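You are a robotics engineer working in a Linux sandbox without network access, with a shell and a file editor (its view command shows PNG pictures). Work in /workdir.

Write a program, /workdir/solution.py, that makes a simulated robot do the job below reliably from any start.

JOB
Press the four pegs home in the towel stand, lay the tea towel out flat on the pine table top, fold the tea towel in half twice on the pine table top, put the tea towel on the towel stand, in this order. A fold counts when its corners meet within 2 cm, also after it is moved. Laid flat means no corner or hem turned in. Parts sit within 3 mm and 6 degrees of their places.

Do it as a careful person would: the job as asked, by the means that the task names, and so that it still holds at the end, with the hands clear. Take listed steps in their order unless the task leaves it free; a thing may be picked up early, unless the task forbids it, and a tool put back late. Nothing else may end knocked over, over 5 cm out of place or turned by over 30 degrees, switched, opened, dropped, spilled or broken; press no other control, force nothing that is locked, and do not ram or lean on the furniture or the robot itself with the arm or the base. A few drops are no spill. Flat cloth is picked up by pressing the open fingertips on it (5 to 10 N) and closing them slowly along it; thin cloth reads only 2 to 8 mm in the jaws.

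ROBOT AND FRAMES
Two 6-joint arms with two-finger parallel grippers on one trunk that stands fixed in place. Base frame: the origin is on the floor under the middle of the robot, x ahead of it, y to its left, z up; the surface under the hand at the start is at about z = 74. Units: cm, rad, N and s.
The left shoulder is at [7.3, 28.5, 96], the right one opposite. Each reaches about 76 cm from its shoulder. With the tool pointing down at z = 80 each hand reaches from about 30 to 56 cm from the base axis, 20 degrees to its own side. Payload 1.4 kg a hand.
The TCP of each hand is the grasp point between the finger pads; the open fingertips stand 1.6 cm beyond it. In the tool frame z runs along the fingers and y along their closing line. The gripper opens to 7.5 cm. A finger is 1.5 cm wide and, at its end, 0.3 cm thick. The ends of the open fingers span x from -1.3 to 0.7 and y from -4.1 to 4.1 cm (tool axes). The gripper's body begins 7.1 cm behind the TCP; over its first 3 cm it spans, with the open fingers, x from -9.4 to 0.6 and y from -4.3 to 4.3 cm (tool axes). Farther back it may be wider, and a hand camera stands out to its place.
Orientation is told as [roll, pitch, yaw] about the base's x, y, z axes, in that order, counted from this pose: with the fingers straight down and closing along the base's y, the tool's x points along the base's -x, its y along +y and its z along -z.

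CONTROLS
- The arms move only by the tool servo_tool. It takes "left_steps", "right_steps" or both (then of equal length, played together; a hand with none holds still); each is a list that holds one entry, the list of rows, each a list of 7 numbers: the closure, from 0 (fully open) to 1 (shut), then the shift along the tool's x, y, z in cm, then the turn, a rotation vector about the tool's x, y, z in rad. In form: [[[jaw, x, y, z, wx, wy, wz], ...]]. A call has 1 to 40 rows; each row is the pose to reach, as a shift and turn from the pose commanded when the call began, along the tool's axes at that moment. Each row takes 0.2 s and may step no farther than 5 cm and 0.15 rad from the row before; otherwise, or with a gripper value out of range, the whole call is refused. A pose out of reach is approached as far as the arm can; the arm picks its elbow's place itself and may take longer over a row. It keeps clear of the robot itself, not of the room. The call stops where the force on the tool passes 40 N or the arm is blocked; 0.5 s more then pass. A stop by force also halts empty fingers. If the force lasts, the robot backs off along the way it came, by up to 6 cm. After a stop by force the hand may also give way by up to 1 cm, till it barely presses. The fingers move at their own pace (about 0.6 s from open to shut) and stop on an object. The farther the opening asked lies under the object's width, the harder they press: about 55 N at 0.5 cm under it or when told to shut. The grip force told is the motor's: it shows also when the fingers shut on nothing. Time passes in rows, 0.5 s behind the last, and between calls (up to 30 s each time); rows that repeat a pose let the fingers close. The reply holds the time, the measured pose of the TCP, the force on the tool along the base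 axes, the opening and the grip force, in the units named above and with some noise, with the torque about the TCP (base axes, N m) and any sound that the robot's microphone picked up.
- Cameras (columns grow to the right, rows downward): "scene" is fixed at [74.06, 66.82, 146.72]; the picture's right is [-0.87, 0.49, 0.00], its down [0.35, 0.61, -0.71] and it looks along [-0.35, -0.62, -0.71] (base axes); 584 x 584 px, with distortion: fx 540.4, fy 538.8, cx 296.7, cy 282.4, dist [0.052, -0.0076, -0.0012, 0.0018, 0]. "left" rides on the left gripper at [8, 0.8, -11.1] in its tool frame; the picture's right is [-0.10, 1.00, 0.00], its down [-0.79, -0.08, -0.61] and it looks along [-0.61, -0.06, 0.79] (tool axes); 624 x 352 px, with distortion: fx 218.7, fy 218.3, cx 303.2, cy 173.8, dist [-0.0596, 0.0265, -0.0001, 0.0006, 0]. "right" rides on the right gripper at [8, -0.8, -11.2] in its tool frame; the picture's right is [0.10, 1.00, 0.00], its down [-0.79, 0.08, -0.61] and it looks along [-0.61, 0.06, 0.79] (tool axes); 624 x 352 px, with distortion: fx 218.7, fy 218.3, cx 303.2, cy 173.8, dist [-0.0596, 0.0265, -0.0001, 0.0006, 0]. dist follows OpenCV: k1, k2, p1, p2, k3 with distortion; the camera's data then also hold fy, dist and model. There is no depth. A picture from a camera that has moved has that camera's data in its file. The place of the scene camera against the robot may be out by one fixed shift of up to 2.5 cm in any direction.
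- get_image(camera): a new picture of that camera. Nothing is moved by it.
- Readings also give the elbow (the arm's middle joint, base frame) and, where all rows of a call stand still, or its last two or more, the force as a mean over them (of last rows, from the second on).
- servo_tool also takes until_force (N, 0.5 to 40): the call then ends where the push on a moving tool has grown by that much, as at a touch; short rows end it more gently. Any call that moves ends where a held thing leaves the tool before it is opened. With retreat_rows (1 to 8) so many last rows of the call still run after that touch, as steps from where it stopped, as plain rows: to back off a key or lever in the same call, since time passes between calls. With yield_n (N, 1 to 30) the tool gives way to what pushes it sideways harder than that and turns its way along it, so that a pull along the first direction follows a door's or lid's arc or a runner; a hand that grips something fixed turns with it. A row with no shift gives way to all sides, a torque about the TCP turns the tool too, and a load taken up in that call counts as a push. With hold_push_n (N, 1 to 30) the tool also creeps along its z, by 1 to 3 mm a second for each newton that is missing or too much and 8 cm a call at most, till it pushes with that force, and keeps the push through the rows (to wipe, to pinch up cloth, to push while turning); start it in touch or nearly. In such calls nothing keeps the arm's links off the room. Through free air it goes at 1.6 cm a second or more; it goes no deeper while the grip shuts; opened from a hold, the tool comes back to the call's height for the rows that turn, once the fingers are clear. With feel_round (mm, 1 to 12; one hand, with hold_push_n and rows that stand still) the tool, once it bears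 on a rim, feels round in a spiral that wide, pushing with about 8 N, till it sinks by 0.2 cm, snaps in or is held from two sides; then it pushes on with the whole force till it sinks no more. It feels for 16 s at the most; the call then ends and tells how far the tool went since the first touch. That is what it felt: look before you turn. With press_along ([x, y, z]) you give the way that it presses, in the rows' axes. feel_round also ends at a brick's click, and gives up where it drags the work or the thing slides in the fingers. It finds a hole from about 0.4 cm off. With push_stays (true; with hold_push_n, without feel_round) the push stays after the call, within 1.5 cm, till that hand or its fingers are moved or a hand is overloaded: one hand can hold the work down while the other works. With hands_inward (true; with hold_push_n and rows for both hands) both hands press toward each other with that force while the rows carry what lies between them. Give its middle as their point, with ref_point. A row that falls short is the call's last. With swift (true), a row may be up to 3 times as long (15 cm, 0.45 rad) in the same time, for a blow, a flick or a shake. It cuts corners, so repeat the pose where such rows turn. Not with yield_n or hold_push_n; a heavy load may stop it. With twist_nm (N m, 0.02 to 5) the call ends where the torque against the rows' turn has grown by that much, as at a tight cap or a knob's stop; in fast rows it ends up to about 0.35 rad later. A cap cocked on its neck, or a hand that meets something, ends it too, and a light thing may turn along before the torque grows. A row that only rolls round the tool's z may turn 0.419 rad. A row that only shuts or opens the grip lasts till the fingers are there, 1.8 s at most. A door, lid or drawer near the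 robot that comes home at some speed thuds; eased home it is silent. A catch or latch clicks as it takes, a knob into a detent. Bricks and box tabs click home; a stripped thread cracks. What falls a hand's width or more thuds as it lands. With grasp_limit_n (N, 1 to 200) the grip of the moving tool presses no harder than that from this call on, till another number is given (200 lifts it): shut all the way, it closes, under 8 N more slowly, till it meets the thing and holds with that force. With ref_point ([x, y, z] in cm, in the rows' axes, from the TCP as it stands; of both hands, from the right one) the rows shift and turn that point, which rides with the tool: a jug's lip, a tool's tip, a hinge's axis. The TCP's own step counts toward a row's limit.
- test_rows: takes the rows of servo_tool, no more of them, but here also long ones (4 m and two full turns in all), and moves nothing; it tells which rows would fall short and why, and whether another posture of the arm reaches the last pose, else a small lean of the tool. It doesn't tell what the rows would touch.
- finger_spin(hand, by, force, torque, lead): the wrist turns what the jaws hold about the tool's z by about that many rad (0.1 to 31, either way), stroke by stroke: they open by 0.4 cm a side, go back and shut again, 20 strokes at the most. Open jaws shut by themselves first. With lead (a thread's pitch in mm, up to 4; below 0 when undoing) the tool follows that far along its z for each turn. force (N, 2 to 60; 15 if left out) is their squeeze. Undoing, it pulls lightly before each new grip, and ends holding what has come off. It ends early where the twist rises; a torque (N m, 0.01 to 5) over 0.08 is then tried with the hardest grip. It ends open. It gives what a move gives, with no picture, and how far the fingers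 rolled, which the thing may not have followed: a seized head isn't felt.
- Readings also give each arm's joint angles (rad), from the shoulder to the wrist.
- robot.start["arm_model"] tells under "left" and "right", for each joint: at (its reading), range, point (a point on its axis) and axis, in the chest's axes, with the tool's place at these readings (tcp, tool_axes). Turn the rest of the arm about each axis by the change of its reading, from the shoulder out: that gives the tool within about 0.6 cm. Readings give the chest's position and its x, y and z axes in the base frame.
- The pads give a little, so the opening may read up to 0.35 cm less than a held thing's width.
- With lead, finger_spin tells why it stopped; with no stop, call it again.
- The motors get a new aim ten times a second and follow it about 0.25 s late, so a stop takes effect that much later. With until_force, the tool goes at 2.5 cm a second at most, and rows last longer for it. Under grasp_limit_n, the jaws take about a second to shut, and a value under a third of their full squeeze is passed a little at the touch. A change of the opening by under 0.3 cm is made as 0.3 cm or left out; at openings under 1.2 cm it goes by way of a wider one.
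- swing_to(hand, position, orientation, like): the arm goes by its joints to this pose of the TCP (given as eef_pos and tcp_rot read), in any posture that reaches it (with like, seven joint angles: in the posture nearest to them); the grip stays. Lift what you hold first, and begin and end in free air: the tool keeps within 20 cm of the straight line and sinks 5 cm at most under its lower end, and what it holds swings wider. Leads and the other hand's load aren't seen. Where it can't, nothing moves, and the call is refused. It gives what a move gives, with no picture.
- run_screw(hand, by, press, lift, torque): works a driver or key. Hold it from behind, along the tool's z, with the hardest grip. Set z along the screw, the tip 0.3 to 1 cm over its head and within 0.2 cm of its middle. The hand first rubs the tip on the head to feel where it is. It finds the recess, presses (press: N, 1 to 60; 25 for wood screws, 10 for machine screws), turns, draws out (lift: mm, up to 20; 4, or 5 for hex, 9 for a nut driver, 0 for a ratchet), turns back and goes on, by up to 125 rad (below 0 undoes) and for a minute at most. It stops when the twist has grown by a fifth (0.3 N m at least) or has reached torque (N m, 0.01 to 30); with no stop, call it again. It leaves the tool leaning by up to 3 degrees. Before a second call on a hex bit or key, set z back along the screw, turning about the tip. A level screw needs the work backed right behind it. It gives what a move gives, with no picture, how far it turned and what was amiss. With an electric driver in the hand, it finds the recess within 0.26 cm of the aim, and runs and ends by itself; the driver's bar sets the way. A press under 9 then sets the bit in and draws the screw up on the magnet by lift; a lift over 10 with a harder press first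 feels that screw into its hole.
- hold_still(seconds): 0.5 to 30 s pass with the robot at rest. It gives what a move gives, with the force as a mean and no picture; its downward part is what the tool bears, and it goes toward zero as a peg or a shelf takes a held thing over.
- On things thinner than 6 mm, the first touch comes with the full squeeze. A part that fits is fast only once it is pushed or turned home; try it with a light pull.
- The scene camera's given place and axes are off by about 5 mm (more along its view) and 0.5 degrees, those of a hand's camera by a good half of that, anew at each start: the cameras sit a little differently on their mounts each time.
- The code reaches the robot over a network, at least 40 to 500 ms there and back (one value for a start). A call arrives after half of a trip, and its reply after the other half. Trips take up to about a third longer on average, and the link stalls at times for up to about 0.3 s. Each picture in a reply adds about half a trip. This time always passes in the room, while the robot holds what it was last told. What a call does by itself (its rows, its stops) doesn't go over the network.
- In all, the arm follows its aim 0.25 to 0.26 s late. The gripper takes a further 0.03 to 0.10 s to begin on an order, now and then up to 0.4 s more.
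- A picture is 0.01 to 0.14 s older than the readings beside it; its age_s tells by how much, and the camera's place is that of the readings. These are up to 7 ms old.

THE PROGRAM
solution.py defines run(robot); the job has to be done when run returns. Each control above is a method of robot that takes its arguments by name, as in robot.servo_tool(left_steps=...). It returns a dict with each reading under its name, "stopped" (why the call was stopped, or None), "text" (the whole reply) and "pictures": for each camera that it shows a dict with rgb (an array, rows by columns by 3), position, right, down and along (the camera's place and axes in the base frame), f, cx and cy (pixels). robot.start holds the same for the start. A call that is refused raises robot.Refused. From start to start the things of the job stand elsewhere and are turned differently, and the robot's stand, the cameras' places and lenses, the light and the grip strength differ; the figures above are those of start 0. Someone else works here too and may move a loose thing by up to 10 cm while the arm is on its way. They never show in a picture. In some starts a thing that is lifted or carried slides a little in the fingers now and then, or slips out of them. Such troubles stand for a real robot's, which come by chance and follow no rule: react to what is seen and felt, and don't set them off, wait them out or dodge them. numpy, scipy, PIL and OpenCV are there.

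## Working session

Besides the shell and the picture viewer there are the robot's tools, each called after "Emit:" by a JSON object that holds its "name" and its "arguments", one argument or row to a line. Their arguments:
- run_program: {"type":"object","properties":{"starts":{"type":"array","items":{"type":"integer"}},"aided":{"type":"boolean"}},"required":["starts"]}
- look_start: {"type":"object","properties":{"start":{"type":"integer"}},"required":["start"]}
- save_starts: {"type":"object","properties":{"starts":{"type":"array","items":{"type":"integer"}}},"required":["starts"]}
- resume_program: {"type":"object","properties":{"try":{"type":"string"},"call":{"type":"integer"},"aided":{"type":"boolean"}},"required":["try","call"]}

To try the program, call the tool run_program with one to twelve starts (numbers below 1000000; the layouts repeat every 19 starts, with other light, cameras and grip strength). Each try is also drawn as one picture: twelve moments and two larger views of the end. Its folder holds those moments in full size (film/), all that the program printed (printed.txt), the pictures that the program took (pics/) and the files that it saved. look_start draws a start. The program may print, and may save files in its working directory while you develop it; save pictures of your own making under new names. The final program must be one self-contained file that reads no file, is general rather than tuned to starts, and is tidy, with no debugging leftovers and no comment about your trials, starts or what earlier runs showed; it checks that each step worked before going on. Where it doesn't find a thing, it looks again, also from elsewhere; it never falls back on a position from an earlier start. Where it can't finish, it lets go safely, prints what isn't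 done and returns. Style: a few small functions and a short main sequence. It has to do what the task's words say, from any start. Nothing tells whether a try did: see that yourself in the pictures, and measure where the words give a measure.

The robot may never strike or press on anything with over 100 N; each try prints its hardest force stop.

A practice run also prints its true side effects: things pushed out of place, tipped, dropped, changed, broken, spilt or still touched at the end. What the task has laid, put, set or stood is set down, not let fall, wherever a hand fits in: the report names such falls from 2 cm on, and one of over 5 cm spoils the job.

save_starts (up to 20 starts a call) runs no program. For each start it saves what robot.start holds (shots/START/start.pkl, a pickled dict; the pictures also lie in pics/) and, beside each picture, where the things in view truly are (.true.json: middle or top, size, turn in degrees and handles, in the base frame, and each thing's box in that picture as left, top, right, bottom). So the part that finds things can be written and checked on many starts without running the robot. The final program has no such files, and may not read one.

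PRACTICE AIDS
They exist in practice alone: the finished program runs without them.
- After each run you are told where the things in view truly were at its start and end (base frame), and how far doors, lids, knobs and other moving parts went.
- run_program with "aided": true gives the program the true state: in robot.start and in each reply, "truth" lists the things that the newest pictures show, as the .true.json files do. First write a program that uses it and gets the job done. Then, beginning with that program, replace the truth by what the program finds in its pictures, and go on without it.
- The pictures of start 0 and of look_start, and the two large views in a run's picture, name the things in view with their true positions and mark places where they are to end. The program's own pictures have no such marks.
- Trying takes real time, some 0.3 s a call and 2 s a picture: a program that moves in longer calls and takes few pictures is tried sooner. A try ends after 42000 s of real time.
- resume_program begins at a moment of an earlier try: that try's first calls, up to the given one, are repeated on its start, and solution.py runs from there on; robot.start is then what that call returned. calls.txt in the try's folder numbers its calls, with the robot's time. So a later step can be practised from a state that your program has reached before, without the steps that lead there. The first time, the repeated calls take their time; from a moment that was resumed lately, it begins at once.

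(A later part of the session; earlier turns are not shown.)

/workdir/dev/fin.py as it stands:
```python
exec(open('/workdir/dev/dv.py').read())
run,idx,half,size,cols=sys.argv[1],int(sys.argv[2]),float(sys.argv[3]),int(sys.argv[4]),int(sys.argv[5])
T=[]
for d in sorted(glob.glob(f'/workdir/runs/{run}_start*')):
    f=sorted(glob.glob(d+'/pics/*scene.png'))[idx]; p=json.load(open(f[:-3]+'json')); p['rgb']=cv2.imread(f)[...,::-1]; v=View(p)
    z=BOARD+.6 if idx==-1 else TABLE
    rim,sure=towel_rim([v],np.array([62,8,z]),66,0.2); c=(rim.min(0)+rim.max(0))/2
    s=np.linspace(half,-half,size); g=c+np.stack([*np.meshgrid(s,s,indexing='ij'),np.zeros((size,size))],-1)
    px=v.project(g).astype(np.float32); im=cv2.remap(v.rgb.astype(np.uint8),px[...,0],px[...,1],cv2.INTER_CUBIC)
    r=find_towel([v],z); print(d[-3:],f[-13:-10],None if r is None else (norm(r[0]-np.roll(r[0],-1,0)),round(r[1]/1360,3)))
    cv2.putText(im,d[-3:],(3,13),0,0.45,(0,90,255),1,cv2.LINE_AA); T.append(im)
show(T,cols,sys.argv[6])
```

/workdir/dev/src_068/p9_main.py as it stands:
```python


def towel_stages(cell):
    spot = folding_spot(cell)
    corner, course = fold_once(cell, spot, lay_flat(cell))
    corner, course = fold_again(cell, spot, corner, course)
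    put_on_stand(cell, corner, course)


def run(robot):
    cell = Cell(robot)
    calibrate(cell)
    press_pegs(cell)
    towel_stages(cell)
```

```bash
cd /workdir; cat src/p8_towel.py
```

```text
# ---------------------------------------------------------------- taking and leaving cloth

def holds_cloth(arm):
    return 0.02 < arm.width() < 0.9


def check_held(*arms):
    if not all(map(holds_cloth, arms)):
        raise Trouble("the towel slipped out of the fingers")


def sight_corner(arm, guess, inward, facing):
    """Looks from straight above for the corner near guess. Gives its tip."""
    for height, ahead, aside in ((8, 4.5, 0), (10, 2, 2), (10, 2, -3), (12, 7, 0)):
        tip = guess + height * UP + ahead * way(facing) + (1 + aside) * way(inward)
        arm.move(arm.placed(tip, lean(facing, -10) @ hand(facing), margins=[1.0]), jaw=0.5)
        found = find_corner(arm.look(), guess, inward, 4 + abs(aside))
        if found is not None:
            return found
    raise Trouble("a corner of the towel is not to be seen")


def pinch_pose(arm, edge, inward, facing, inset, gap=0.8):
    """One fingertip on the table just outside the cloth's edge, the other on the cloth; and the jaw for that."""
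    middle = at(edge, TABLE) + (inset - gap) / 2 * way(inward)
    for tilt in sorted(range(-20, 42, 2), key=abs):
        turn = lean(inward, 3) @ lean(facing, tilt) @ hand(facing)
        point = middle - FINGER * turn[:, 2] - np.interp(tilt, [-8, 0, 8], [-0.3, 0.17, 0.65]) * turn[:, 0]
        if arm.reaches(point, turn) and arm.reaches(point + 3 * UP, turn):
            return point, turn, 1 - (inset + gap) / OPENING
    raise Trouble("a corner of the towel is out of reach")


def close_slowly(arm, pose):
    play({arm: [pose] * 6}, {arm: np.linspace(arm.jaw, 1, 6)[1:]})


def press_down(arm, point, turn, jaw):
    """Presses the fingertips on what lies at this pose. Gives the point aimed at."""
    arm.move(*((point + h * UP, turn) for h in (6, 2.5, 1.5)), jaw=jaw)
    point = point - 0.6 * at(arm.pose()[0] - point, 0)
    arm.move((point + 0.7 * UP, turn), arm.pressing(point - 0.3 * UP, turn, 8), step=1.5)
    return point


def pinch(arm, point, turn, jaw):
    """Presses the open fingertips down, closes them along the cloth and lifts it a little."""
    point = press_down(arm, point, turn, jaw)
    close_slowly(arm, arm.goal())
    arm.move((point + 2 * UP, turn), step=2, jaw=1.0)
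    return holds_cloth(arm) and arm.width() > 0.075


def pinch_corner(arm, guess, inward, facing):
    for inset in (2.6, 2.8, 3.1, 2.8):
        corner = sight_corner(arm, guess, inward, facing)
        play = GEAR_PLAY * np.sin(np.radians(facing - heading(corner - arm.root))) ** 2 * way(facing)
        if pinch(arm, *pinch_pose(arm, corner - play, inward, facing, inset)):
            return
    raise Trouble("the towel could not be pinched up")


def press_on(arm, place, turn, jaw):
    """Sets the fingertips on the cloth, firmly enough to draw it along."""
    point = tip_at(place, turn)[0]
    arm.move((point + 8 * UP, turn), (point + 1.4 * UP, turn), jaw=jaw, step=2.5)
    settle({arm: place}, (1, 1, 0))
    arm.move(arm.pressing(at(arm.goal()[0], point[2]), turn, 5), step=0.8)
    arm.pressed = point, turn


def draw(vectors, escort=None):
    """Hands that press on the cloth draw all that lies under them along; the escort goes to its pose meanwhile."""
    ends, poses = {}, dict(escort or {})
    for arm, vector in vectors.items():
        point, turn = arm.pressed = arm.pressed[0] + vector, arm.pressed[1]
        ends[arm] = arm.tip() + vector + max(0.7 - 0.2 * norm(vector), 0) * unit(vector)
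        poses[arm] = arm.pressing(point + unit(vector), turn, 5)
    together(poses, step=0.8)
    settle(ends, (1, 1, 0))


def lift_off(arm):
    arm.move((arm.pose()[0] + 6 * UP, arm.pressed[1]), step=2)


def slide(arm, start, vector, facing, jaw):
    press_on(arm, start, arm.placed(start, hand(facing))[1], jaw)
    draw({arm: vector})
    lift_off(arm)


def iron(arm, places, facing, jaw):
    """Presses the cloth flat at these places."""
    for place in places:
        point, turn = arm.placed(place, hand(facing))
        arm.move((press_down(arm, point, turn, jaw) + 5 * UP, turn), step=2)


def iron_corner(arm, corner, inward, facing):
    corner = sight_corner(arm, corner, inward, facing)
    iron(arm, [corner + inset * way(inward) + 0.3 * UP for inset in (4.0, 2.8)], facing, 0.8)


def scoop(arm, lip, overhang, inward, side):
    """Brings the lower finger up under the cloth that juts out at lip and closes, so that no layer is pushed in.

    Gives the place on the cloth up to which the fingertips reach."""
    def lower_finger(out, up, jaw=0.0):
        across = np.cos(np.radians(tilt)) * way(inward) + np.sin(np.radians(tilt)) * UP
        return lip - out * way(inward) + up * UP + (1 - jaw) * OPENING / 2 * across

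    for tilt in range(37, 10, -3):
        turn = lean(inward, tilt) @ hand(inward + side)
        below = np.clip(OPENING * np.sin(np.radians(tilt)) - 1.2, 2, 3.2)
        start = max(overhang + 1.2 - below * np.tan(np.radians(tilt)), 1.0)
        path = [tip_at(lower_finger(*place), turn) for place in ((4.5, 3), (4.5, 0), (start + 1.6, -below))]
        if arm.can_take(*((point - 0.9 * way(inward) - 0.4 * UP, turn) for point, _ in path)):
            break
    arm.move(*path, jaw=0.0, step=1.5)
    for out, up, arm.jaw in ((start, -below, 0), (0.6 * start + 0.3, -0.4 - below / 2, 0.16), (0.7, -0.75, 0.32),
                             (0.3, 0.3, 0.45)):
        settle({arm: lower_finger(out, up, arm.jaw)}, steps=5)
    reached, (point, turn) = arm.tip() - lower_finger(0, 0, arm.jaw) + lip, arm.goal()
    play({arm: [(point + 0.3 * k * UP, turn) for k in range(1, 7)]}, {arm: np.linspace(arm.jaw, 1, 6)[1:]})
    arm.grip(1.0)
    return at(reached, TABLE)


def jut_out(arm, edge, corner, diagonal, facing, wanted, single):
    """Slides a corner until it juts out over an edge of the table. Gives its tip, its heading and the overhang."""
    point, normal = edge
    inset, height, jaw = (3.8, 0.1, 1.0) if single else (8, 0.5, 0.5)
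    for attempt in range(5):
        corner = sight_corner(arm, corner, diagonal, facing)
        diagonal = hem_headings(arm.view, corner, diagonal).mean() if single else diagonal
        seen = find_edge(arm.view, corner + (point - corner) @ way(normal) * way(normal), normal, 1.5, least=0.08)
        overhang = ((point if seen is None else seen) - corner) @ way(normal)
        if -0.25 - 0.1 * attempt < overhang - wanted < 0.27 + 0.03 * attempt or attempt == 4:
            return corner, diagonal, overhang
        miss = (overhang - wanted) * way(normal)
        start = at(corner, TABLE + height) + inset * way(diagonal)
        slide(arm, start + max((point - start) @ way(normal) + 0.7, 0) * way(normal), miss, facing, jaw)
        corner = corner + miss


def back_out(arm, inward):
    """Opens the empty fingers and takes them back from the table's edge and up."""
    arm.shift(-1.2 * UP, jaw=0.45)
    point, turn = arm.goal()
    arm.move(*((point - 3.5 * way(inward) + height * UP, turn) for height in (1, 8)), step=1.5)


def lay_back(arm, tip):
    """Lays the held layers down with the fingertips over tip."""
    tip = at(tip, TABLE + 1.8)
    arm.move(tip_at(tip + UP, arm.goal()[1]), step=1.5)
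    settle({arm: tip}, steps=5)
    let_go(arm)


def grip_at_edge(arm, edge, corner, diagonal, inward, side, layers):
    """Takes so many layers by the faces of a corner, at an edge of the table given by a point and its inward heading.

    Gives the way from the corner to the fingertips and the corner's heading."""
    normal, facing = edge[1], inward + side
    for wanted in np.array([2.1, 2.3, 2.45, 2.55]) + 0.15 * (layers > 2):
        corner, diagonal, overhang = jut_out(arm, edge, corner, diagonal, facing, wanted, layers == 1)
        middle = way(np.clip(diagonal, inward - 4, inward + 25))
        clear = 0.5 * abs(np.tan(np.radians(inward - normal)))
        lip = at(corner, TABLE) + overhang / (middle @ way(normal)) * middle - clear * way(inward)
        log('edge grip', arm.side, overhang, diagonal, inward)
        depth = at(scoop(arm, lip, (lip - corner) @ way(inward), inward, side) - corner, 0)
        left_behind = None if layers == 1 else find_left_behind(arm.look(), *arm.pose(), corner, diagonal)
        if not holds_cloth(arm):
            log('RETRY scoop', arm.width())
            back_out(arm, inward)
        elif left_behind is not None:
            log('RETRY left behind', left_behind - corner)
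            corner = left_behind
            lay_back(arm, corner + depth + 0.7 * way(inward))
            iron_corner(arm, corner, diagonal, facing)
        else:
            return depth, diagonal
    raise Trouble("the towel's layers could not all be gripped")


def eased(arm):
    """The commanded pose less the pull on the cloth, by which the hand would spring away on opening."""
    point, turn = arm.goal()
    lag = at(point - arm.pose()[0], 0)
    log('lag', arm.side, lag)
    return point - max(norm(lag) - 0.8, 0) * unit(lag), turn


def let_go(*arms):
    """Opens a little, and each hand in turn backs off along the corner it held, which lays that down."""
    together({arm: eased(arm) for arm in arms})
    together({arm: arm.goal() for arm in arms}, jaw=0.72)
    for arm in arms:
        point, turn = arm.pose()[0], arm.goal()[1]
        out, upright = unit(at(-turn[:, 1] * np.sign(turn[2, 1]), 0)), hand(heading(-turn[:, 0]))
        tip = point + FINGER * turn[:, 2] + 3 * out
        arm.move(arm.placed(tip + 0.6 * UP, between((tip, turn), (tip, upright), 0.5)[1]),
                 arm.placed(tip + 8 * UP, upright), step=1.5)
        arm.make_way()


def lay_onto(cell, tips, course, path, corner=None):
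    """Brings the held corners back against course and down, with the fingertips to their places, and lets go.

    If the corner under the right hand is given, both hands go by a last look at it."""
    def places(ahead, height):
        return {arm: at(tip + shift, TABLE + height) + ahead * way(course) for arm, (tip, _) in tips.items()}

    def poses(ahead, height):
        return {arm: arm.placed(tip, tips[arm][1], margins=[2.3, 1.0]) for arm, tip in places(ahead, height).items()}

    shift = np.zeros(3)
    together(*(poses(*place) for place in path), step=1.5)
    seen = None if corner is None else find_corner(cell.right.look(), corner, course + 45, 3.5)
    shift = shift if seen is None else seen - corner
    log('close look', seen is not None, shift @ way(course), shift @ way(course + 90))
    together(poses(0.5, 1.7), step=1.5)
    settle(places(0, 1.8), steps=5)
    check_held(*tips)
    let_go(cell.right, cell.left)


# ---------------------------------------------------------------- the towel

SPREAD_AT = np.array([46.0, -18.5, TABLE])  # the middle of the near hem when the towel is laid out
SPREAD_COURSE, FOLD_COURSE, SECOND_COURSE = 12, 70, -14  # the headings along which it is laid out and folded
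HEM_HALF = TOWEL_WIDTH / 2 - 1.35  # from the middle of a hem to the fingertips that hold its corner
CREASE_LEAD = 1.5  # in the second fold, the hand on the creased end leads the other one by so much
LEAST_SPAN = 14.8  # between the hands in the second fold, so that the end they hold has no slack
CORNER_ANGLE = 98  # between the hems of a flat corner, seen from its rounded tip


def locate_towel(cell, z=TABLE):
    """The towel's corners, anticlockwise from the near left one, and the area it covers."""
    views = [cell.scene()]
    for arm, place, tilt in ((cell.right, [46, -24, 103], 40), (cell.right, [36, -30, 98], 10),
                             (cell.left, [38, 22, 101], 20), (None, None, None)):
        found = find_towel(views, z)
        if found is not None:
            return found
        if arm is not None:
            arm.move(arm.placed(np.array(place), lean(0, tilt) @ hand(0)))
            views.append(matched(arm.look(), views[0], z))
            cell.park(arm)
    raise Trouble("the towel is not to be seen")


def check_folded(cell, z, share, longest):
    """Makes sure that the towel at height z covers no more than this share of its area. Gives its middle."""
    (corners, area), most = locate_towel(cell, z), share * TOWEL_WIDTH * TOWEL_LENGTH
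    if area < 0.68 * most:  # an arm may hide a part of it
        cell.park(cell.left, cell.right)
        corners, area = locate_towel(cell, z)
        cell.left.make_way()
        cell.right.make_way()
    log('folded', area / 1360, norm(corners - np.roll(corners, -1, 0)))
    if area > most or norm(corners - np.roll(corners, -1, 0)).max() > longest:
        raise Trouble("the towel's layers do not lie on each other")
    return corners.mean(0)


def lies_flat(corners, area, slack):
    """Whether the towel shows its whole area and no side is short by more than slack; the free far hem by less."""
    short = [TOWEL_WIDTH, TOWEL_LENGTH] * 2 - norm(corners - np.roll(corners, -1, 0))
    return all(short < slack * np.array([1, 1, 0.6, 1])) and area > 0.92 * TOWEL_WIDTH * TOWEL_LENGTH


def shake_out(cell):
    """Swings the towel back and forth by its near corners, throws it out and draws it back down on the table."""
    left, right, course = cell.left, cell.right, SPREAD_COURSE

    def held(ahead, height, forward=None):
        if forward is None:
            forward = min(np.interp(ahead, [-10, 28], [58, 88]), np.interp(height, [20, 33, 41], [55, 80, 90]))
        middle, side = SPREAD_AT + ahead * way(course) + height * UP, 12 + 23 * min(height / 20, 1)
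        turns = (lean(course, forward) @ lean(course - 90, tilt) @ hand(course - 90) for tilt in (side, 0))
        return {arm: arm.placed(middle + sign * (HEM_HALF - 0.5) * way(course + 90), turn, course, [1.0])
                for arm, sign, turn in zip((left, right), (1, -1), turns)}

    def low(ahead, height, tilt):
        middle = SPREAD_AT + ahead * way(course) + height * UP
        return {arm: arm.placed(middle + sign * HEM_HALF * way(course + 90),
                                lean(course - sign * 45, tilt) @ hand(course - 90 - sign * 45))
                for arm, sign in ((left, 1), (right, -1))}

    together(held(3, 20, 20), held(0, 44), held(16.3, 44.7), step=3.5, rest=8)
    check_held(left, right)
    swing = [held(*place) for place in ((4.3, 44.7), (-7.7, 44.7), (4.6, 40), (17, 38.8), (29.3, 41.3), (28.9, 35.6),
                                        (26.6, 27.1), (20.6, 18.4), (18.6, 15.4))]
    play({arm: [station[arm] for station in swing] for arm in (left, right)}, swift=True)
    together(held(14, 15.4, 45), low(7, 12, 29), low(2.5, 6, 19), low(0, 1.5, 15), step=3)
    together({arm: arm.goal() for arm in (left, right)}, jaw=0.6)
    together({arm: (arm.goal()[0] + 8 * UP, arm.goal()[1]) for arm in (left, right)}, step=2)


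def take_near_corners(cell):
    """The right hand takes its corner at the table's right edge, then the left hand takes its own at the near edge."""
    left, right, corners = cell.left, cell.right, locate_towel(cell)[0]
    course = heading(corners[2:].sum(0) - corners[:2].sum(0))
    first, second = sight_corner(right, corners[0], course - 45, 45), sight_corner(right, corners[1], course + 45, -30)
    goal = at([48, cell.side_edge[0][1] + 0.5], TABLE)
    beside, inset = goal + [-3, 28.5, 0], 3.7 * way(course - 61) + 0.1 * UP
    farthest = max(first, beside, key=lambda place: norm(place - left.root))
    press_on(left, first + inset, left.placed(farthest + inset, hand(-55), margins=[3.0])[1], 1.0)
    press_on(right, second + 3.2 * way(course + 45) + 0.1 * UP, right.placed(goal + 3 * way(0), hand(-30))[1], 1.0)
    draw({left: beside - first, right: goal - second})
    lift_off(right)
    grips = {right: grip_at_edge(right, cell.side_edge, goal, course + 45, 60, -90, 1)}
    right.shift(3 * UP, step=2)
    for goal, other in ((cell.spot + [12, 9.5, 0], [22, -18.5, 8]), (cell.spot + [1, 6, 0], [20, -13, 9])):
        draw({left: goal - beside}, {right: right.placed(cell.spot + other, right.goal()[1])})
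        beside = goal
    lift_off(left)
    grips[left] = grip_at_edge(left, (cell.spot, 0), goal, -35, 0, -90, 1)
    left.shift(3 * UP + 3 * way(0), step=2)
    return grips


def lay_flat(cell):
    """Shakes the towel out by two corners until it lies flat."""
    for slack in (2.0, 2.4, 2.8, 3.4):
        try:
            take_near_corners(cell)
            shake_out(cell)
            cell.park(cell.left, cell.right)
            if lies_flat(*locate_towel(cell), slack):
                return
        except Trouble as trouble:
            log('RETRY flat', trouble)
            print(f"Laying the towel out again: {trouble}.")
            stand_back(cell)
    raise Trouble("the towel does not come to lie flat")


def survey(cell, find, facing, places):
    """What find makes of the right hand's picture, at the first of these places that shows it."""
    for place in places:
        cell.right.move(cell.right.placed(np.array(place), lean(facing, -12) @ hand(facing)))
        found = find(cell.right.look())
        if found is not None:
            return found
    raise Trouble("the table's edges and the tray are not to be seen")


def find_room(cell):
    """Finds the table's right edge, and the spot on its near edge with room between the tray and the stand."""
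    above_tray = [41, -30, 97], [45, -25, 97], [38, -34, 97], [43, -27, 103]
    tray = survey(cell, find_tray, 90, above_tray)
    edge = survey(cell, lambda view: find_edge(view, [31, -31], 0, 8), 90, above_tray)[0]
    cell.side_edge = survey(cell, lambda view: find_edge(view, [48, -45], 90, 8), -30,
                            ([51, -45, 86], [49, -42, 92], [53, -47, 90])), 90
    cell.park(cell.right)
    across = way(FOLD_COURSE)
    least = (tray @ across).max() + 4
    most = (square(cell.locate_stand(), BOARD_HALF, TABLE) @ across).min() - TOWEL_LENGTH / 2 - 3.5
    chosen = min(max(least, np.array([edge, -7.5, 0]) @ across), most)
    cell.spot = np.array([edge, (chosen - edge * across[0]) / across[1], TABLE])
    log('room', cell.spot, cell.side_edge[0])


def hem_held(cell, middle, course, ahead, height, forward, askew=0):
    """The poses in which the hands hold the near hem across course, so far ahead of middle and so high."""
    middle, half = middle + ahead * way(course) + height * UP, (HEM_HALF - 1.4) * way(course + 90)
    outward = np.interp(course, [SPREAD_COURSE, FOLD_COURSE], [SPREAD_COURSE, -40])
    return {cell.left: cell.left.placed(middle + half, lean(outward, 0.8 * forward) @ hand(course - 90 - askew)),
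            cell.right: cell.right.placed(middle - half - np.interp(height, [15, 36], [0, 1.5]) * UP,
                                          lean(course, forward) @ hand(course - 90))}


def lift_towel(cell):
    """Hangs the towel from its near corners. Gives how each hand holds its corner."""
    grips = take_near_corners(cell)
    together(hem_held(cell, SPREAD_AT, FOLD_COURSE - 35, -4, 20, 20),
             hem_held(cell, SPREAD_AT, FOLD_COURSE - 30, -2, 42, 45), step=2.5)
    return grips


def flat_corner(arm, guess, inward, slack):
    """The tip of the corner near guess, or None; and whether its hems meet at a right angle, within slack."""
    tip = find_corner(arm.look(), guess, inward, 7)
    return tip, tip is not None and abs(np.ptp(hem_headings(arm.view, tip, inward)) - CORNER_ANGLE) < slack


def trail_lower_half(cell, slack):
    """Trails the hanging towel's lower half on the table from the chosen spot on. Gives its two corners."""
    aim, course = cell.spot, FOLD_COURSE
    for _ in range(6):
        held = partial(hem_held, cell, aim + TOWEL_WIDTH / 2 * way(course - 90), course)
        together(held(3, 41, 40), held(-5, 43, 40), step=2.5, rest=3)
        together(held(-5, 41.4, 40), held(5, 37.7, 40), held(12.5, 31.5, 40), held(19, 24.6, 40), held(23.5, 18.2, 35),
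                 held(13.7, 11.5, -3, 14), step=2)
        check_held(cell.left, cell.right)
        near, near_flat = flat_corner(cell.left, cell.spot + way(0), FOLD_COURSE - 45, slack)
        if near is None:
            continue
        far, far_flat = flat_corner(cell.right, near + TOWEL_WIDTH * way(FOLD_COURSE - 90), FOLD_COURSE + 45, slack)
        miss, veer = cell.spot - near, 0 if far is None else FOLD_COURSE - 90 - heading(far - near)
        log('landed', near_flat, far_flat, miss, veer)
        placed = -1.7 < miss[0] < 1.3 and abs(miss[1]) < 1.8 and abs(veer) < 4
        if placed and near_flat and far_flat and norm(far - near) > TOWEL_WIDTH - 1.5:
            return near, far
        aim, course = aim + 0.8 * miss, course + 0.7 * veer
    raise Trouble("the towel's lower half does not come to lie straight")


def begin_first_fold(cell):
    """Lifts the flat towel and trails half of it down again; lays it flat anew if that fails."""
    for slack in (12, 20):
        try:
            return lift_towel(cell), *trail_lower_half(cell, slack)
        except Trouble as trouble:
            log('RETRY fold', trouble)
            print(f"Beginning the fold again: {trouble}.")
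            stand_back(cell)
            lay_flat(cell)
    return lift_towel(cell), *trail_lower_half(cell, 35)


def roll_crease(cell, near, far, course):
    """Draws the upper half out and brings it back towards the lower half's corners, till the bend lies halfway.

    That shifts those corners; gives where they lie then."""
    held = partial(hem_held, cell, (near + far) / 2 + 0.5 * way(course + 90), course - 4)
    together(held(23, 18.2, 35), held(13.9, 11.5, -3, 14), step=2)
    for arm, corner, inward in ((cell.left, near, course - 45), (cell.right, far, course + 45)):
        seen = find_corner(arm.look(), corner, inward)
        yield corner if seen is None else seen


def fold_once(cell):
    """Lays the towel's near corners on its far ones and presses the crease."""
    left, right = cell.left, cell.right
    grips, near, far = begin_first_fold(cell)
    course, tips = heading(far - near) + 90, {}
    near, far = roll_crease(cell, near, far, course)
    log('rolled', (left.tip() - near) @ way(course), (right.tip() - far) @ way(course))
    for arm, corner, diagonal in ((right, far + 0.9 * way(course - 90) + 0.1 * way(course), course + 45),
                                  (left, near + 0.3 * way(course + 90) + 2.2 * way(course), course - 45)):
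        depth, was = grips[arm]
        tips[arm] = (corner + rot(np.radians(diagonal - was) * UP) @ depth + 0.3 * way(diagonal),
                     lean(diagonal, 31) @ hand(diagonal - 92))
    lay_onto(cell, tips, course, ((7, 7), (3.4, 3.8), (1.4, 2)))
    crease = near + (TOWEL_LENGTH / 2 - 1.7) * way(course) + 0.2 * UP
    iron(left, [crease + d * way(course - 90) for d in (15, 9, 3.2)], course - 180, 0.6)
    left.make_way()
    check_folded(cell, TABLE + 0.3, 0.58, TOWEL_WIDTH + 4)
    cell.open_corner = near, course - 45


def ends_held(cell, span, aim, ahead, height, skew=0):
    """The poses in which the hands hold an end of the once folded towel, the right one so far ahead of aim."""
    left, right, course = cell.left, cell.right, SECOND_COURSE
    tip = aim + ahead * way(course) + height * UP
    return {right: right.placed(tip, lean(course + 90, 25) @ hand(course + 100), margins=[1.5]),
            left: left.placed(tip + span * way(course + 90) - skew * way(course),
                              lean(course - 90, 30) @ hand(course + 75))}


def trail_over_edge(cell, span):
    """Hangs the once folded towel over the table's edge and draws its lower half up on the table.

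    Gives that half's open corner and the heading of its length."""
    spot, course, across = cell.spot, SECOND_COURSE, way(SECOND_COURSE + 90)
    aim, pull = spot + across, 29.5
    for _ in range(5):
        held = partial(ends_held, cell, span, aim)
        together(held(3, 12), held(1, 24), held(-7.5, 34), step=2.5, rest=3)
        together(held(-7.5, 25), held(0.5, 24), held(9.5, 20, 0.5), held(17.5, 13, 0.8), held(pull - 4, 7, 0.8),
                 held(pull, 5, 0.8), held(pull - 5, 10), held(pull - 11, 13.5, 1.0), held(pull - 17, 12.5, 1.5), step=2)
        check_held(cell.left, cell.right)
        corner = find_corner(cell.right.look(), spot, course + 45, 11)
        end = find_corner(cell.left.look(), spot + 0.8 * UP + (TOWEL_LENGTH / 2 - 1) * across, course - 45, 11)
        if corner is not None:
            miss = spot + [1, 0.5, 0] - corner
            if end is not None and miss[0] < 1.7 and abs(miss[1]) < 3:
                return corner, heading(end - corner) - 90
            aim, pull = aim + 0.8 * miss[1] * across, pull + max(miss[0], 0)
    raise Trouble("the towel's lower half does not come to lie on the table")


def fold_again(cell):
    """Takes one end of the once folded towel by its open corner and its crease, and lays it on the other end."""
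    left, right, (corner, diagonal) = cell.left, cell.right, cell.open_corner
    depth, _ = grip_at_edge(right, (cell.spot, 0), corner, diagonal, 0, 90, 2)
    turn = right.goal()[1]
    crease = at(right.tip() - depth, TABLE + 0.6) + (TOWEL_LENGTH / 2 - 0.6) * way(diagonal + 45)
    right.move(tip_at(at(right.tip(), TABLE + 2.2), lean(90, 14) @ turn))
    pinch_corner(left, crease, diagonal - 80, diagonal + 10)
    span = max((left.tip() - right.tip()) @ way(diagonal + 45), LEAST_SPAN)
    corner, course = trail_over_edge(cell, span + 0.9)
    tip = corner + depth + 1.2 * way(0) - 0.6 * way(course + 90)
    creased_end = tip + span * way(course + 90) - CREASE_LEAD * way(course)
    lay_onto(cell, {left: (creased_end, lean(course - 35, 25) @ hand(course + 55)), right: (tip, turn)},
             course, ((4.3, 10.5), (2, 7.3), (0.9, 4)), corner)
    iron_corner(left, corner, course + 45, course - 45)
    left.make_way()
    check_folded(cell, TABLE + 0.6, 0.32, TOWEL_LENGTH / 2 + 5)
    cell.open_corner = corner, course + 45


def trail(arm, middle, course, places, **options):
    """Takes the held corners through places: how far ahead and left of middle, how high, how much leaning."""
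    arm.move(*(arm.placed(at(middle, BOARD + height) + ahead * way(course) + aside * way(course + 90),
                          lean(course - 2 * aside, forward) @ hand(course - 2 * aside - 90))
               for ahead, aside, height, forward in places), **options)


def put_on_stand(cell):
    """The left hand takes all four corners, hangs the towel over the stand and lays it down towards itself.

    It swerves to the left on the way down, which spreads the creased ends out."""
    arm, (corner, diagonal), stand = cell.left, cell.open_corner, cell.locate_stand()
    inward = min(diagonal, 15)
    grip_at_edge(arm, (cell.spot, 0), corner, diagonal, inward, -90, 4)
    trail(arm, arm.tip(), inward, ((2, 0, 3, 35), (6, 0, 10, 20), (12, 0, 30, 20)), step=2.5)
    stand = follow_stand(cell.scene(), stand)
    course = np.clip(stand[2], *heading(at(stand, 0) - 8 * way(0) - arm.root) + np.array([-8, 45]))
    middle = at(stand, BOARD) - 2.9 * way(course + 90)
    trail(arm, middle, course, ((14, 0, 33, 30), (15, 0, 27, 30)), step=2.5, rest=4)
    check_held(arm)
    trail(arm, middle, course, ((14, 2.5, 24, 30), (9, 5, 21, 25), (3, 4.2, 15, 20), (-3, 1.5, 8, 25),
                                (-6.5, 0, 3.5, 35), (-8, 0, 1.2, 40)), step=2)
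    let_go(arm)
    iron_corner(arm, middle - 11 * way(course), course, course - 90)
    arm.make_way()
    if norm((check_folded(cell, BOARD + 0.6, 0.34, TOWEL_LENGTH / 2 + 5) - stand)[:2]) > 6.5:
        raise Trouble("the towel does not lie in the middle of the stand")
```

```bash
cd /workdir; cat src/p4_cloth.py src/p9_main.py src/p6_cell.py; cat dev/cu.py dev/raw.py
```

```text
# ---------------------------------------------------------------- finding the towel and room to fold it

def level_grid(middle, half, pitch):
    steps = np.arange(-half, half, pitch)
    return middle + np.stack([*np.meshgrid(steps, steps), np.zeros((len(steps), len(steps)))], -1)


def redness(view, points):
    """How much redder than the rest of the view it is at these points; not a number where they aren't seen."""
    red, green, blue = np.moveaxis(cv2.GaussianBlur(view.rgb, (0, 0), 0.6) + 12, -1, 0)
    image = np.where(view.hidden, np.nan, np.log(red * blue / green ** 2))
    washed_out = (red > 257) & (green < 200)
    return sample((image - np.nanpercentile(image, 30)) * (1 + 0.8 * np.float32(washed_out)), view.project(points))


def towel_rim(views, middle, half, pitch):
    """The outline of the largest red patch within half of middle and at its height, and which points of it are sure.

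    Later views fill in what the first one doesn't show."""
    grid = level_grid(middle, half, pitch)
    red = reduce(lambda old, new: np.where(np.isnan(old), new, old), [redness(view, grid) for view in views])
    stripes = cv2.getStructuringElement(cv2.MORPH_ELLIPSE, (int(3.8 / pitch) | 1,) * 2)
    limit = max(0.5 * np.median(np.append(red[red > 0.3], 0.3)), 0.24)
    mask = cv2.morphologyEx(cv2.medianBlur(np.uint8(red > limit), 3), cv2.MORPH_CLOSE, stripes)
    patches = cv2.findContours(mask, cv2.RETR_EXTERNAL, cv2.CHAIN_APPROX_NONE)[0]
    columns, rows = max(patches, key=cv2.contourArea, default=np.zeros((0, 1, 2), int))[:, 0].T
    unseen = cv2.dilate(np.uint8(np.isnan(red)), np.ones((7, 7)), borderValue=1)
    return grid[rows, columns], unseen[rows, columns] == 0


def matched(view, first, z):
    """The view pitched a little, so that the towel shows in it where it does in the first one."""
    grid = np.array([[(x, y, z) for x in range(30, 110)] for y in range(-45, 45)], float)
    red = np.minimum(redness(first, grid), 0.5)
    views = [view.corrected(motion(view.eye, angle * view.axes[0])) for angle in np.linspace(-0.06, 0.06, 17)]
    misfits = [np.nan_to_num(abs(np.minimum(redness(view, grid), 0.5) - red), nan=0.05).mean() for view in views]
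    return views[np.argmin(misfits)]


def find_towel(views, z):
    """The towel's corners, anticlockwise from the near left one, and the area it covers; or None."""
    rim, sure = towel_rim(views, np.array([62, 8, z]), 66, 0.2)
    if len(rim) < 200 or not sure.all():
        return None
    corners = rim[(rim @ way(135 + 90 * np.arange(4)).T).argmax(0)]
    for k in 3 * [0, 1, 2, 3]:
        corners[k] = rim[(rim @ np.cross(corners[k - 3] - corners[k - 1], UP)).argmax()]
    nearest = np.argmin((corners + np.roll(corners, -1, 0))[:, 0])
    return np.roll(corners, -nearest, 0), cv2.contourArea(np.float32(rim[:, :2]))


def find_corner(view, guess, inward, spread=4.0):
    """The tip of a corner within spread of guess and at its height, with the cloth lying towards inward; or None."""
    rim, sure = towel_rim([view], guess, spread + 8, 0.08)
    depths = np.where(norm(rim - guess) < spread + 0.5, rim @ way(inward), np.inf)
    if not np.isfinite(depths).any():
        return None
    close = norm(rim - rim[depths.argmin()]) < 1
    tip = rim[close & (depths < depths.min() + 0.2)].mean(0)
    return tip if sure[close].all() and norm(tip - guess) < spread else None


def hem_headings(view, tip, inward):
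    """The headings from a corner's tip along its two hems, with the cloth lying towards inward."""
    spokes = towel_rim([view], tip, 10, 0.08)[0] - tip
    angles = (heading(spokes[abs(norm(spokes) - 3.2) < 0.6].T) - inward + 180) % 360 - 180
    return inward + (np.percentile(angles, [20, 80]) if len(angles) else np.zeros(2))


def find_left_behind(view, point, turn, corner, diagonal):
    """The tip of a layer that still lies near corner, beside the lower finger of the hand at this pose; or None."""
    grid = level_grid(corner + way(diagonal), 3.5, 0.1)
    beside = (point - grid) @ turn[:, 1] * np.sign(turn[2, 1]) > 1.4
    red = grid[beside & (norm(grid - grid.mean((0, 1))) < 3.2) & (redness(view, grid) > 0.24)]
    return red[(red @ way(diagonal)).argmin()] + 0.6 * way(diagonal + 45) if len(red) > 100 else None


def find_tray(view):
    """The corners of the empty tray, or None."""
    rim = np.concatenate([np.linspace(a, b, 14)[1:-1] for a, b in zip(TRAY, np.roll(TRAY, -1, 0))])
    found, merit = fit(view, lambda v: laid_out(v, rim), black_inside, [40, -27, TABLE + 1, 0], [10, 15, 0, 25],
                       blur=5, count=9000)
    return laid_out(found[None], TRAY)[0] if merit > 0.2 else None


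def find_edge(view, guess, inward, spread, least=0.2):
    """The point across from guess on the table's edge, with the table lying towards inward; or None."""
    def outline(v):
        return at(guess, TABLE) + line + (v[:, :1] + v[:, 1:] * (line @ way(inward + 90)))[..., None] * way(inward)

    line = np.r_[np.linspace(-12, 12, 49)[:, None] * way(inward + 90), [60 * way(inward)]]
    found, merit = fit(view, outline, table_inside, [0, 0], [spread, 0.04], count=600)
    return at(guess, TABLE) + (found[0] + 0.1) * way(inward) if merit > least else None


# ---------------------------------------------------------------- the job

def put_towel_down(cell):
    """Trails what the hands hold of the towel down on the table."""
    arms = [arm for arm in (cell.left, cell.right) if holds_cloth(arm)]
    if arms and norm(arms[0].tip() - arms[-1].tip()) > 24:
        shake_out(cell)
    elif arms:
        middle = np.mean([arm.tip() for arm in arms], axis=0)
        path = ([at(RELAY + 12 * way(0), middle[2]), RELAY + [4, 0, 3]] if middle[2] > TABLE + 8
                else [at(middle, TABLE + 2.5) + 4 * unit(at(RELAY - middle, 0))])
        move({arm: [arm.placed(arm.tip() - middle + place, arm.goal()[1]) for place in path] for arm in arms}, step=2)


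def raise_hand(arm):
    """Opens the hand unless it holds a peg, and takes it up, from under the table's edge by way of a step back."""
    if not holds_peg(arm):
        arm.grip(min(arm.jaw, 0.5))
    tip, turn = arm.tip(), arm.pose()[1]
    tip = tip - 4 * (tip[2] < TABLE - 0.5) * unit(at(turn[:, 2], 0))
    arm.move(tip_at(tip, turn), arm.placed(at(tip, max(tip[2], TABLE + 13)), turn), step=2)


def stand_back(cell):
    """Puts down what the hands hold and takes them out of the way, as far as that can be done."""
    steps = [partial(put_towel_down, cell)]
    for step in (raise_hand, stand_peg, Arm.make_way, cell.park):
        steps += [partial(step, cell.right), partial(step, cell.left)]
    for step in steps:
        with contextlib.suppress(Trouble, cell.robot.Refused):
            step()


def run(robot):
    cell = Cell(robot)
    to_do = [("press the four pegs home", [calibrate, press_pegs]),
             ("lay the towel out flat", [find_room, lay_flat]),
             ("fold it in half", [fold_once]),
             ("fold it in half again", [fold_again]),
             ("put it on the stand", [put_on_stand])]
    try:
        while to_do:
            for step in to_do[0][1]:
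                step(cell)
            to_do.pop(0)
    except (Trouble, robot.Refused) as trouble:
        log('GAVE UP', trouble)
        stand_back(cell)
        print(f"Stopped because {trouble}. Not done: {'; '.join(name for name, _ in to_do)}.")


# ---------------------------------------------------------------- the workplace

class Cell:
    """Both arms, the scene camera and what has been seen of the workplace."""

    def __init__(self, robot):
        self.robot, self.left, self.right = robot, Arm(robot, "left"), Arm(robot, "right")
        self.scene_error = np.eye(4), np.zeros(3)
        self.stand = None  # its x, y and heading
        self.spot = None  # the place on the table's near edge where the towel's corners are gripped
        self.side_edge = None  # a point of the table's right edge, and the heading from there into the table
        self.open_corner = None  # where the folded towel's corners meet, and the heading from there into the cloth

    def scene(self):
        return View(self.robot.get_image(camera="scene")["pictures"]["scene"]).corrected(*self.scene_error)

    def park(self, *arms, jaw=None):
        move({arm: [arm.outward(at([29, 0.85 * arm.root[1]], 99), 10)] for arm in arms}, jaw)
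        for arm in arms:
            arm.anchor()

    def stand_views(self):
        yield self.scene()
        for place, tilt in (([30, 26, 104], 20), ([36, 42, 106], 25), ([38, 14, 102], 20)):
            self.left.move(self.left.outward(place, tilt))
            yield self.left.look()

    def locate_stand(self):
        for view in self.stand_views():
            self.stand = find_stand(view)
            if self.stand is not None:
                return self.stand
        raise Trouble("the stand is not to be seen")


def sight_holes(view, stand):
    """The middles of the stand's holes as a view shows them whose camera may be turned and shifted a little."""
    def askew(points, v):
        return view.eye + v[:, None, 3:] + (points - view.eye) @ rot(v[:, :3])

    outline = partial(askew, board_outline(view.eye, np.insert(stand, 2, BOARD)[None])[0])
    error = fit_board(view, outline, np.zeros(6), np.repeat([0.17, 2], 3), np.repeat([0.04, 2], 3))
    guesses = [] if error is None else askew(square(stand, HOLE_HALF, BOARD), error[None])[0]
    holes = [find_hole(view, guess, 1.6, least=0.25) for guess in guesses]
    return np.array([hole for hole in holes if hole is not None]).reshape(-1, 3)


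def solve_mounts(stand, sightings):
    """Fits the stand, a twist for each of the three cameras and a shift for each picture to the holes seen."""
    def misses(values):
        holes = square(values[:3], HOLE_HALF, BOARD)
        twists, shifts = values[3:12].reshape(3, 3), values[12:].reshape(-1, 3)
        errors = [twists / [[0.008], [0.07], [0.07]]]
        for (camera, error, view, seen), shift in zip(sightings, shifts):
            nearest = holes[norm(seen[:, None] - square(stand, HOLE_HALF, BOARD)).argmin(1)]
            errors += [(view.corrected(error(twists[camera]), shift).project(nearest) - view.project(seen)) / 0.5,
                       shift / (0.3 if camera else 1.5)]
        return np.concatenate([np.ravel(error) for error in errors])

    result = least_squares(misses, np.r_[stand, np.zeros(9 + 3 * len(sightings))], loss="soft_l1", x_scale="jac")
    log('shifts', result.x[15:])
    return result.x[:3], result.x[3:12].reshape(3, 3), result.x[12:15], result.cost


def calibrate(cell):
    """Measures from the stand's holes how the scene camera and the wrists truly sit."""
    left, right = cell.left, cell.right
    for veer in (0, -14, 14):
        cell.park(left, right, jaw=1.0)
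        stand, sightings = cell.locate_stand(), []
        for arm, place, tilt in ((right, [35, stand[1] - 32, 100], 32), (right, [42, stand[1] - 29, 94], 42),
                                 (left, [30, stand[1] - 9, 101], 17), (left, [35, stand[1] + 10, 97], 20)):
            if arm is left:
                cell.park(right)
            facing = heading(at(stand, 0) - place) + veer
            arm.move((np.array(place), lean(facing, tilt) @ hand(facing)))
            view = arm.look()
            sightings.append((1 + (arm is right), partial(arm.error, *arm.reading()), view, sight_holes(view, stand)))
        cell.park(left)
        view = cell.scene()
        sightings.insert(0, (0, partial(motion, view.eye), view, sight_holes(view, stand)))
        stand, twists, shift, cost = solve_mounts(stand, sightings)
        counts = [len(sighting[3]) for sighting in sightings]
        log("calibration", stand, np.degrees(twists), shift, cost, counts, truth('towel stand')[:1] and truth('towel stand')[0]['centre'])
        if cost < 45 and min(sum(counts[1:3]), sum(counts[3:])) >= 5:
            cell.stand, cell.scene_error = stand, (motion(view.eye, twists[0]), shift)
            left.twist, right.twist = twists[1:]
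            return
    raise Trouble("the cameras could not be matched to the stand")
# cu.py RUN_startS:n,n,.. ... : rectified close-ups around the open corner (table or stand)
exec(open('/workdir/dev/dv.py').read())
import os; T=[]; size=int(os.environ.get('S',220))
for a in sys.argv[1:]:
  r,ns=a.split(':')
  for n in ns.split(','):
    f=glob.glob(f'/workdir/runs/{r}/pics/{int(n):03d}_*.png')[0]; p=json.load(open(f[:-3]+'json')); p['rgb']=cv2.imread(f)[...,::-1]; v=View(p)
    best=None
    for c,w in ((np.array([30.5,-6.5,74.4]),45+SECOND_COURSE),):
        pass
    e=v.eye; d=v.axes[2]; z=74.5 if e[1]<12 else BOARD+.6
    c=e+d*(z-e[2])/d[2]; rim,_=towel_rim([v],c,16,0.15); w=way(31) if z<75 else way(0)
    c=rim[(rim@w).argmin()]+2.5*w
    s=np.linspace(5.5,-5.5,size); g=c+np.stack([*np.meshgrid(s,s,indexing='ij'),np.zeros((size,size))],-1)
    px=v.project(g).astype(np.float32); im=cv2.remap(v.rgb,px[...,0],px[...,1],cv2.INTER_CUBIC)
    im=np.clip(im+1.5*(im-cv2.GaussianBlur(im,(0,0),8)),0,255).astype(np.uint8)
    cv2.line(im,(8,size-8),(8+int(2*size/11),size-8),(0,90,255),2)
    cv2.putText(im,r[-3:]+' '+n,(3,13),0,0.45,(0,90,255),1,cv2.LINE_AA); T.append(im)
show(T,int(os.environ.get('C',5)))
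exec(open('/workdir/dev/dv.py').read())
r=sys.argv[1]; T=[]
for n in sys.argv[2].split(','):
    f=glob.glob(f'/workdir/runs/{r}/pics/{int(n):03d}_*.png')[0]; im=cv2.imread(f)[...,::-1]
    if 'scene' in f: im=im[90:390,60:460]
    im=cv2.resize(im,(400,226 if 'scene' not in f else 300)); 
    if im.shape[0]>226: im=cv2.resize(im,(301,226)); im=np.pad(im,((0,0),(0,99),(0,0)))
    im=np.ascontiguousarray(im); cv2.putText(im,n,(3,13),0,0.45,(0,90,255),1,cv2.LINE_AA); T.append(im)
show(T,3)
```

```bash
cd /workdir; python3 dev/fin.py 149 -7 30 210 6 a; cat dev/dv.py; for s in 323 326 329; do echo $s; ls runs/149_start$s/pics | grep png | sed 's/.png//; s/_left/L/; s/_right/R/; s/_scene/S/' | sort -n | tr '\n' ' ' | cut -c330-; echo; done
```

```text
323 265 (array([24.5 , 24.72, 23.4 , 26.62]), 0.465)
324 348 None
325 365 (array([32.5 , 39.11, 33.14, 38.23]), 0.934)
326 352 (array([33.5 , 40.48, 34.45, 39.85]), 1.006)
327 361 (array([33.23, 39.89, 33.81, 39.2 ]), 0.966)
328 347 (array([32.65, 39.05, 33.  , 38.51]), 0.93)
329 505 (array([32.84, 39.46, 33.57, 39.01]), 0.953)
330 346 None
331 370 (array([32.98, 40.07, 33.62, 40.02]), 0.986)
332 374 None
333 359 None
334 359 (array([33.91, 40.24, 34.15, 40.09]), 1.003)
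import sys,glob,pickle,time
for f in sorted(glob.glob('/workdir/src/p*.py')): exec(compile(open(f).read(),f,'exec'))
np.set_printoptions(precision=2,suppress=True,linewidth=200)
def tile(view,outs,label='',size=200,pad=25):
    uv=np.concatenate([view.project(o) for o in outs]); c=(uv.min(0)+uv.max(0))/2; r=max((uv.max(0)-uv.min(0)).max()/2+pad,20); k=size/(2*r)
    M=np.array([[k,0,size/2-k*c[0]],[0,k,size/2-k*c[1]]]); im=cv2.warpAffine(view.rgb.astype(np.uint8),M,(size,size),flags=cv2.INTER_CUBIC)
    for p in uv: cv2.circle(im,tuple(np.round((M@np.r_[p,1])*16).astype(int).tolist()),12,(0,255,0),-1,cv2.LINE_AA,4)
    cv2.putText(im,label,(3,13),0,0.42,(0,90,255),1,cv2.LINE_AA); return im
def show(T,n=6,name='a'):
    T=list(T)
    while len(T)%n: T.append(T[0]*0)
    cv2.imwrite(f'/workdir/view/{name}.png',np.vstack([np.hstack(T[i:i+n]) for i in range(0,len(T),n)])[...,::-1])
import json
def shot(s):
    d=pickle.load(open(f'/workdir/shots/{s}/start.pkl','rb')); t=json.load(open(f'/workdir/shots/{s}/pics/000_scene.true.json'))['things']; return d,t
LAST={}
def note(v,o,m,x): LAST.update(v=v,o=o,m=m,x=x)
def rundir(r): return sorted(glob.glob('/workdir/runs/'+r+'*'))[-1] if '_' not in r else '/workdir/runs/'+r
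def saved(r,n):
    f=glob.glob(f'{rundir(r)}/v{n:03d}_*.pkl')[0]; v=View.__new__(View); v.__dict__.update(pickle.load(open(f,'rb'))); v.rgb=v.rgb.astype(np.float32); v.name=f.split('/')[-1][1:-4]; return v
def tile2(v,uvs,label,size,box=None,pad=20):
    uv=np.concatenate(uvs) if uvs else np.zeros((0,2))
    if box is None: c=(uv.min(0)+uv.max(0))/2; r=max((uv.max(0)-uv.min(0)).max()/2+pad,20)
    else: c=np.array(box[:2]); r=box[2]
    k=size/(2*r); M=np.array([[k,0,size/2-k*c[0]],[0,k,size/2-k*c[1]]]); im=cv2.warpAffine(v.rgb.astype(np.uint8),M,(size,size),flags=cv2.INTER_CUBIC)
    for p in uv: cv2.circle(im,tuple(np.round((M@np.r_[p,1])*16).astype(int).tolist()),10,(0,255,0),-1,cv2.LINE_AA,4)
    cv2.putText(im,label,(3,13),0,0.42,(0,90,255),1,cv2.LINE_AA); return im
_fit = fit
def fit(view, outline, *a, **k):
    r = _fit(view, outline, *a, **k); note(view, outline(r[0][None])[0], r[1], r[0]); return r
def log(*a): pass
323
 293R 317L 328L 350S 351S 354R 357R 370R 377R 386R 408L 416L 426L 444L 446R 450L 452R 455L 457R 483S 486R 495R 503R 512R 519R 532R 536L 545L 554R 556L 562R 564L 567R 583L 591S 592S 595L 603L 611L 626L 636L 645L 653L 662L 670L 678L 693L 705L 714L 722L 730L 739L 747L 762L 773L 783L 791L 799L 807L 815L 836L 846L 

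326
 289R 297R 323L 332L 352S 353S 356R 359R 372R 379R 388R 408L 417L 437L 439R 444L 446R 449L 451R 476S 479R 488R 502R 507L 516R 518L 521R 535L 543S 544S 547L 556L 564L 573L 585L 587S 596L 604S 

329
 289R 298R 306R 334L 343L 352L 373S 374S 377R 380R 392R 399R 407R 427L 437L 456L 458R 462L 464R 469L 471R 475L 477R 481L 483R 488L 490R 505S 508R 511R 523R 531R 542R 563L 572L 593S 594S 597R 600R 612R 619R 628R 650L 661L 679L 681R 686L 688R 692L 694R 698L 700R 704L 706R 711L 725S 728R 731R 743R 750R 772L 780L 801S 802S 805R 808R 820R 827R 835R 853L 862L 880L 882R 887L 889R 893L 895R 899L 901R 905L 907R 911L 913R 916L 918R 941S 944R 952R 967R 971L 981R 983L 986R 1000L 1008S 1009S 1012L 1020L 1035L 1037S 1046L 1054S 1056S 
```

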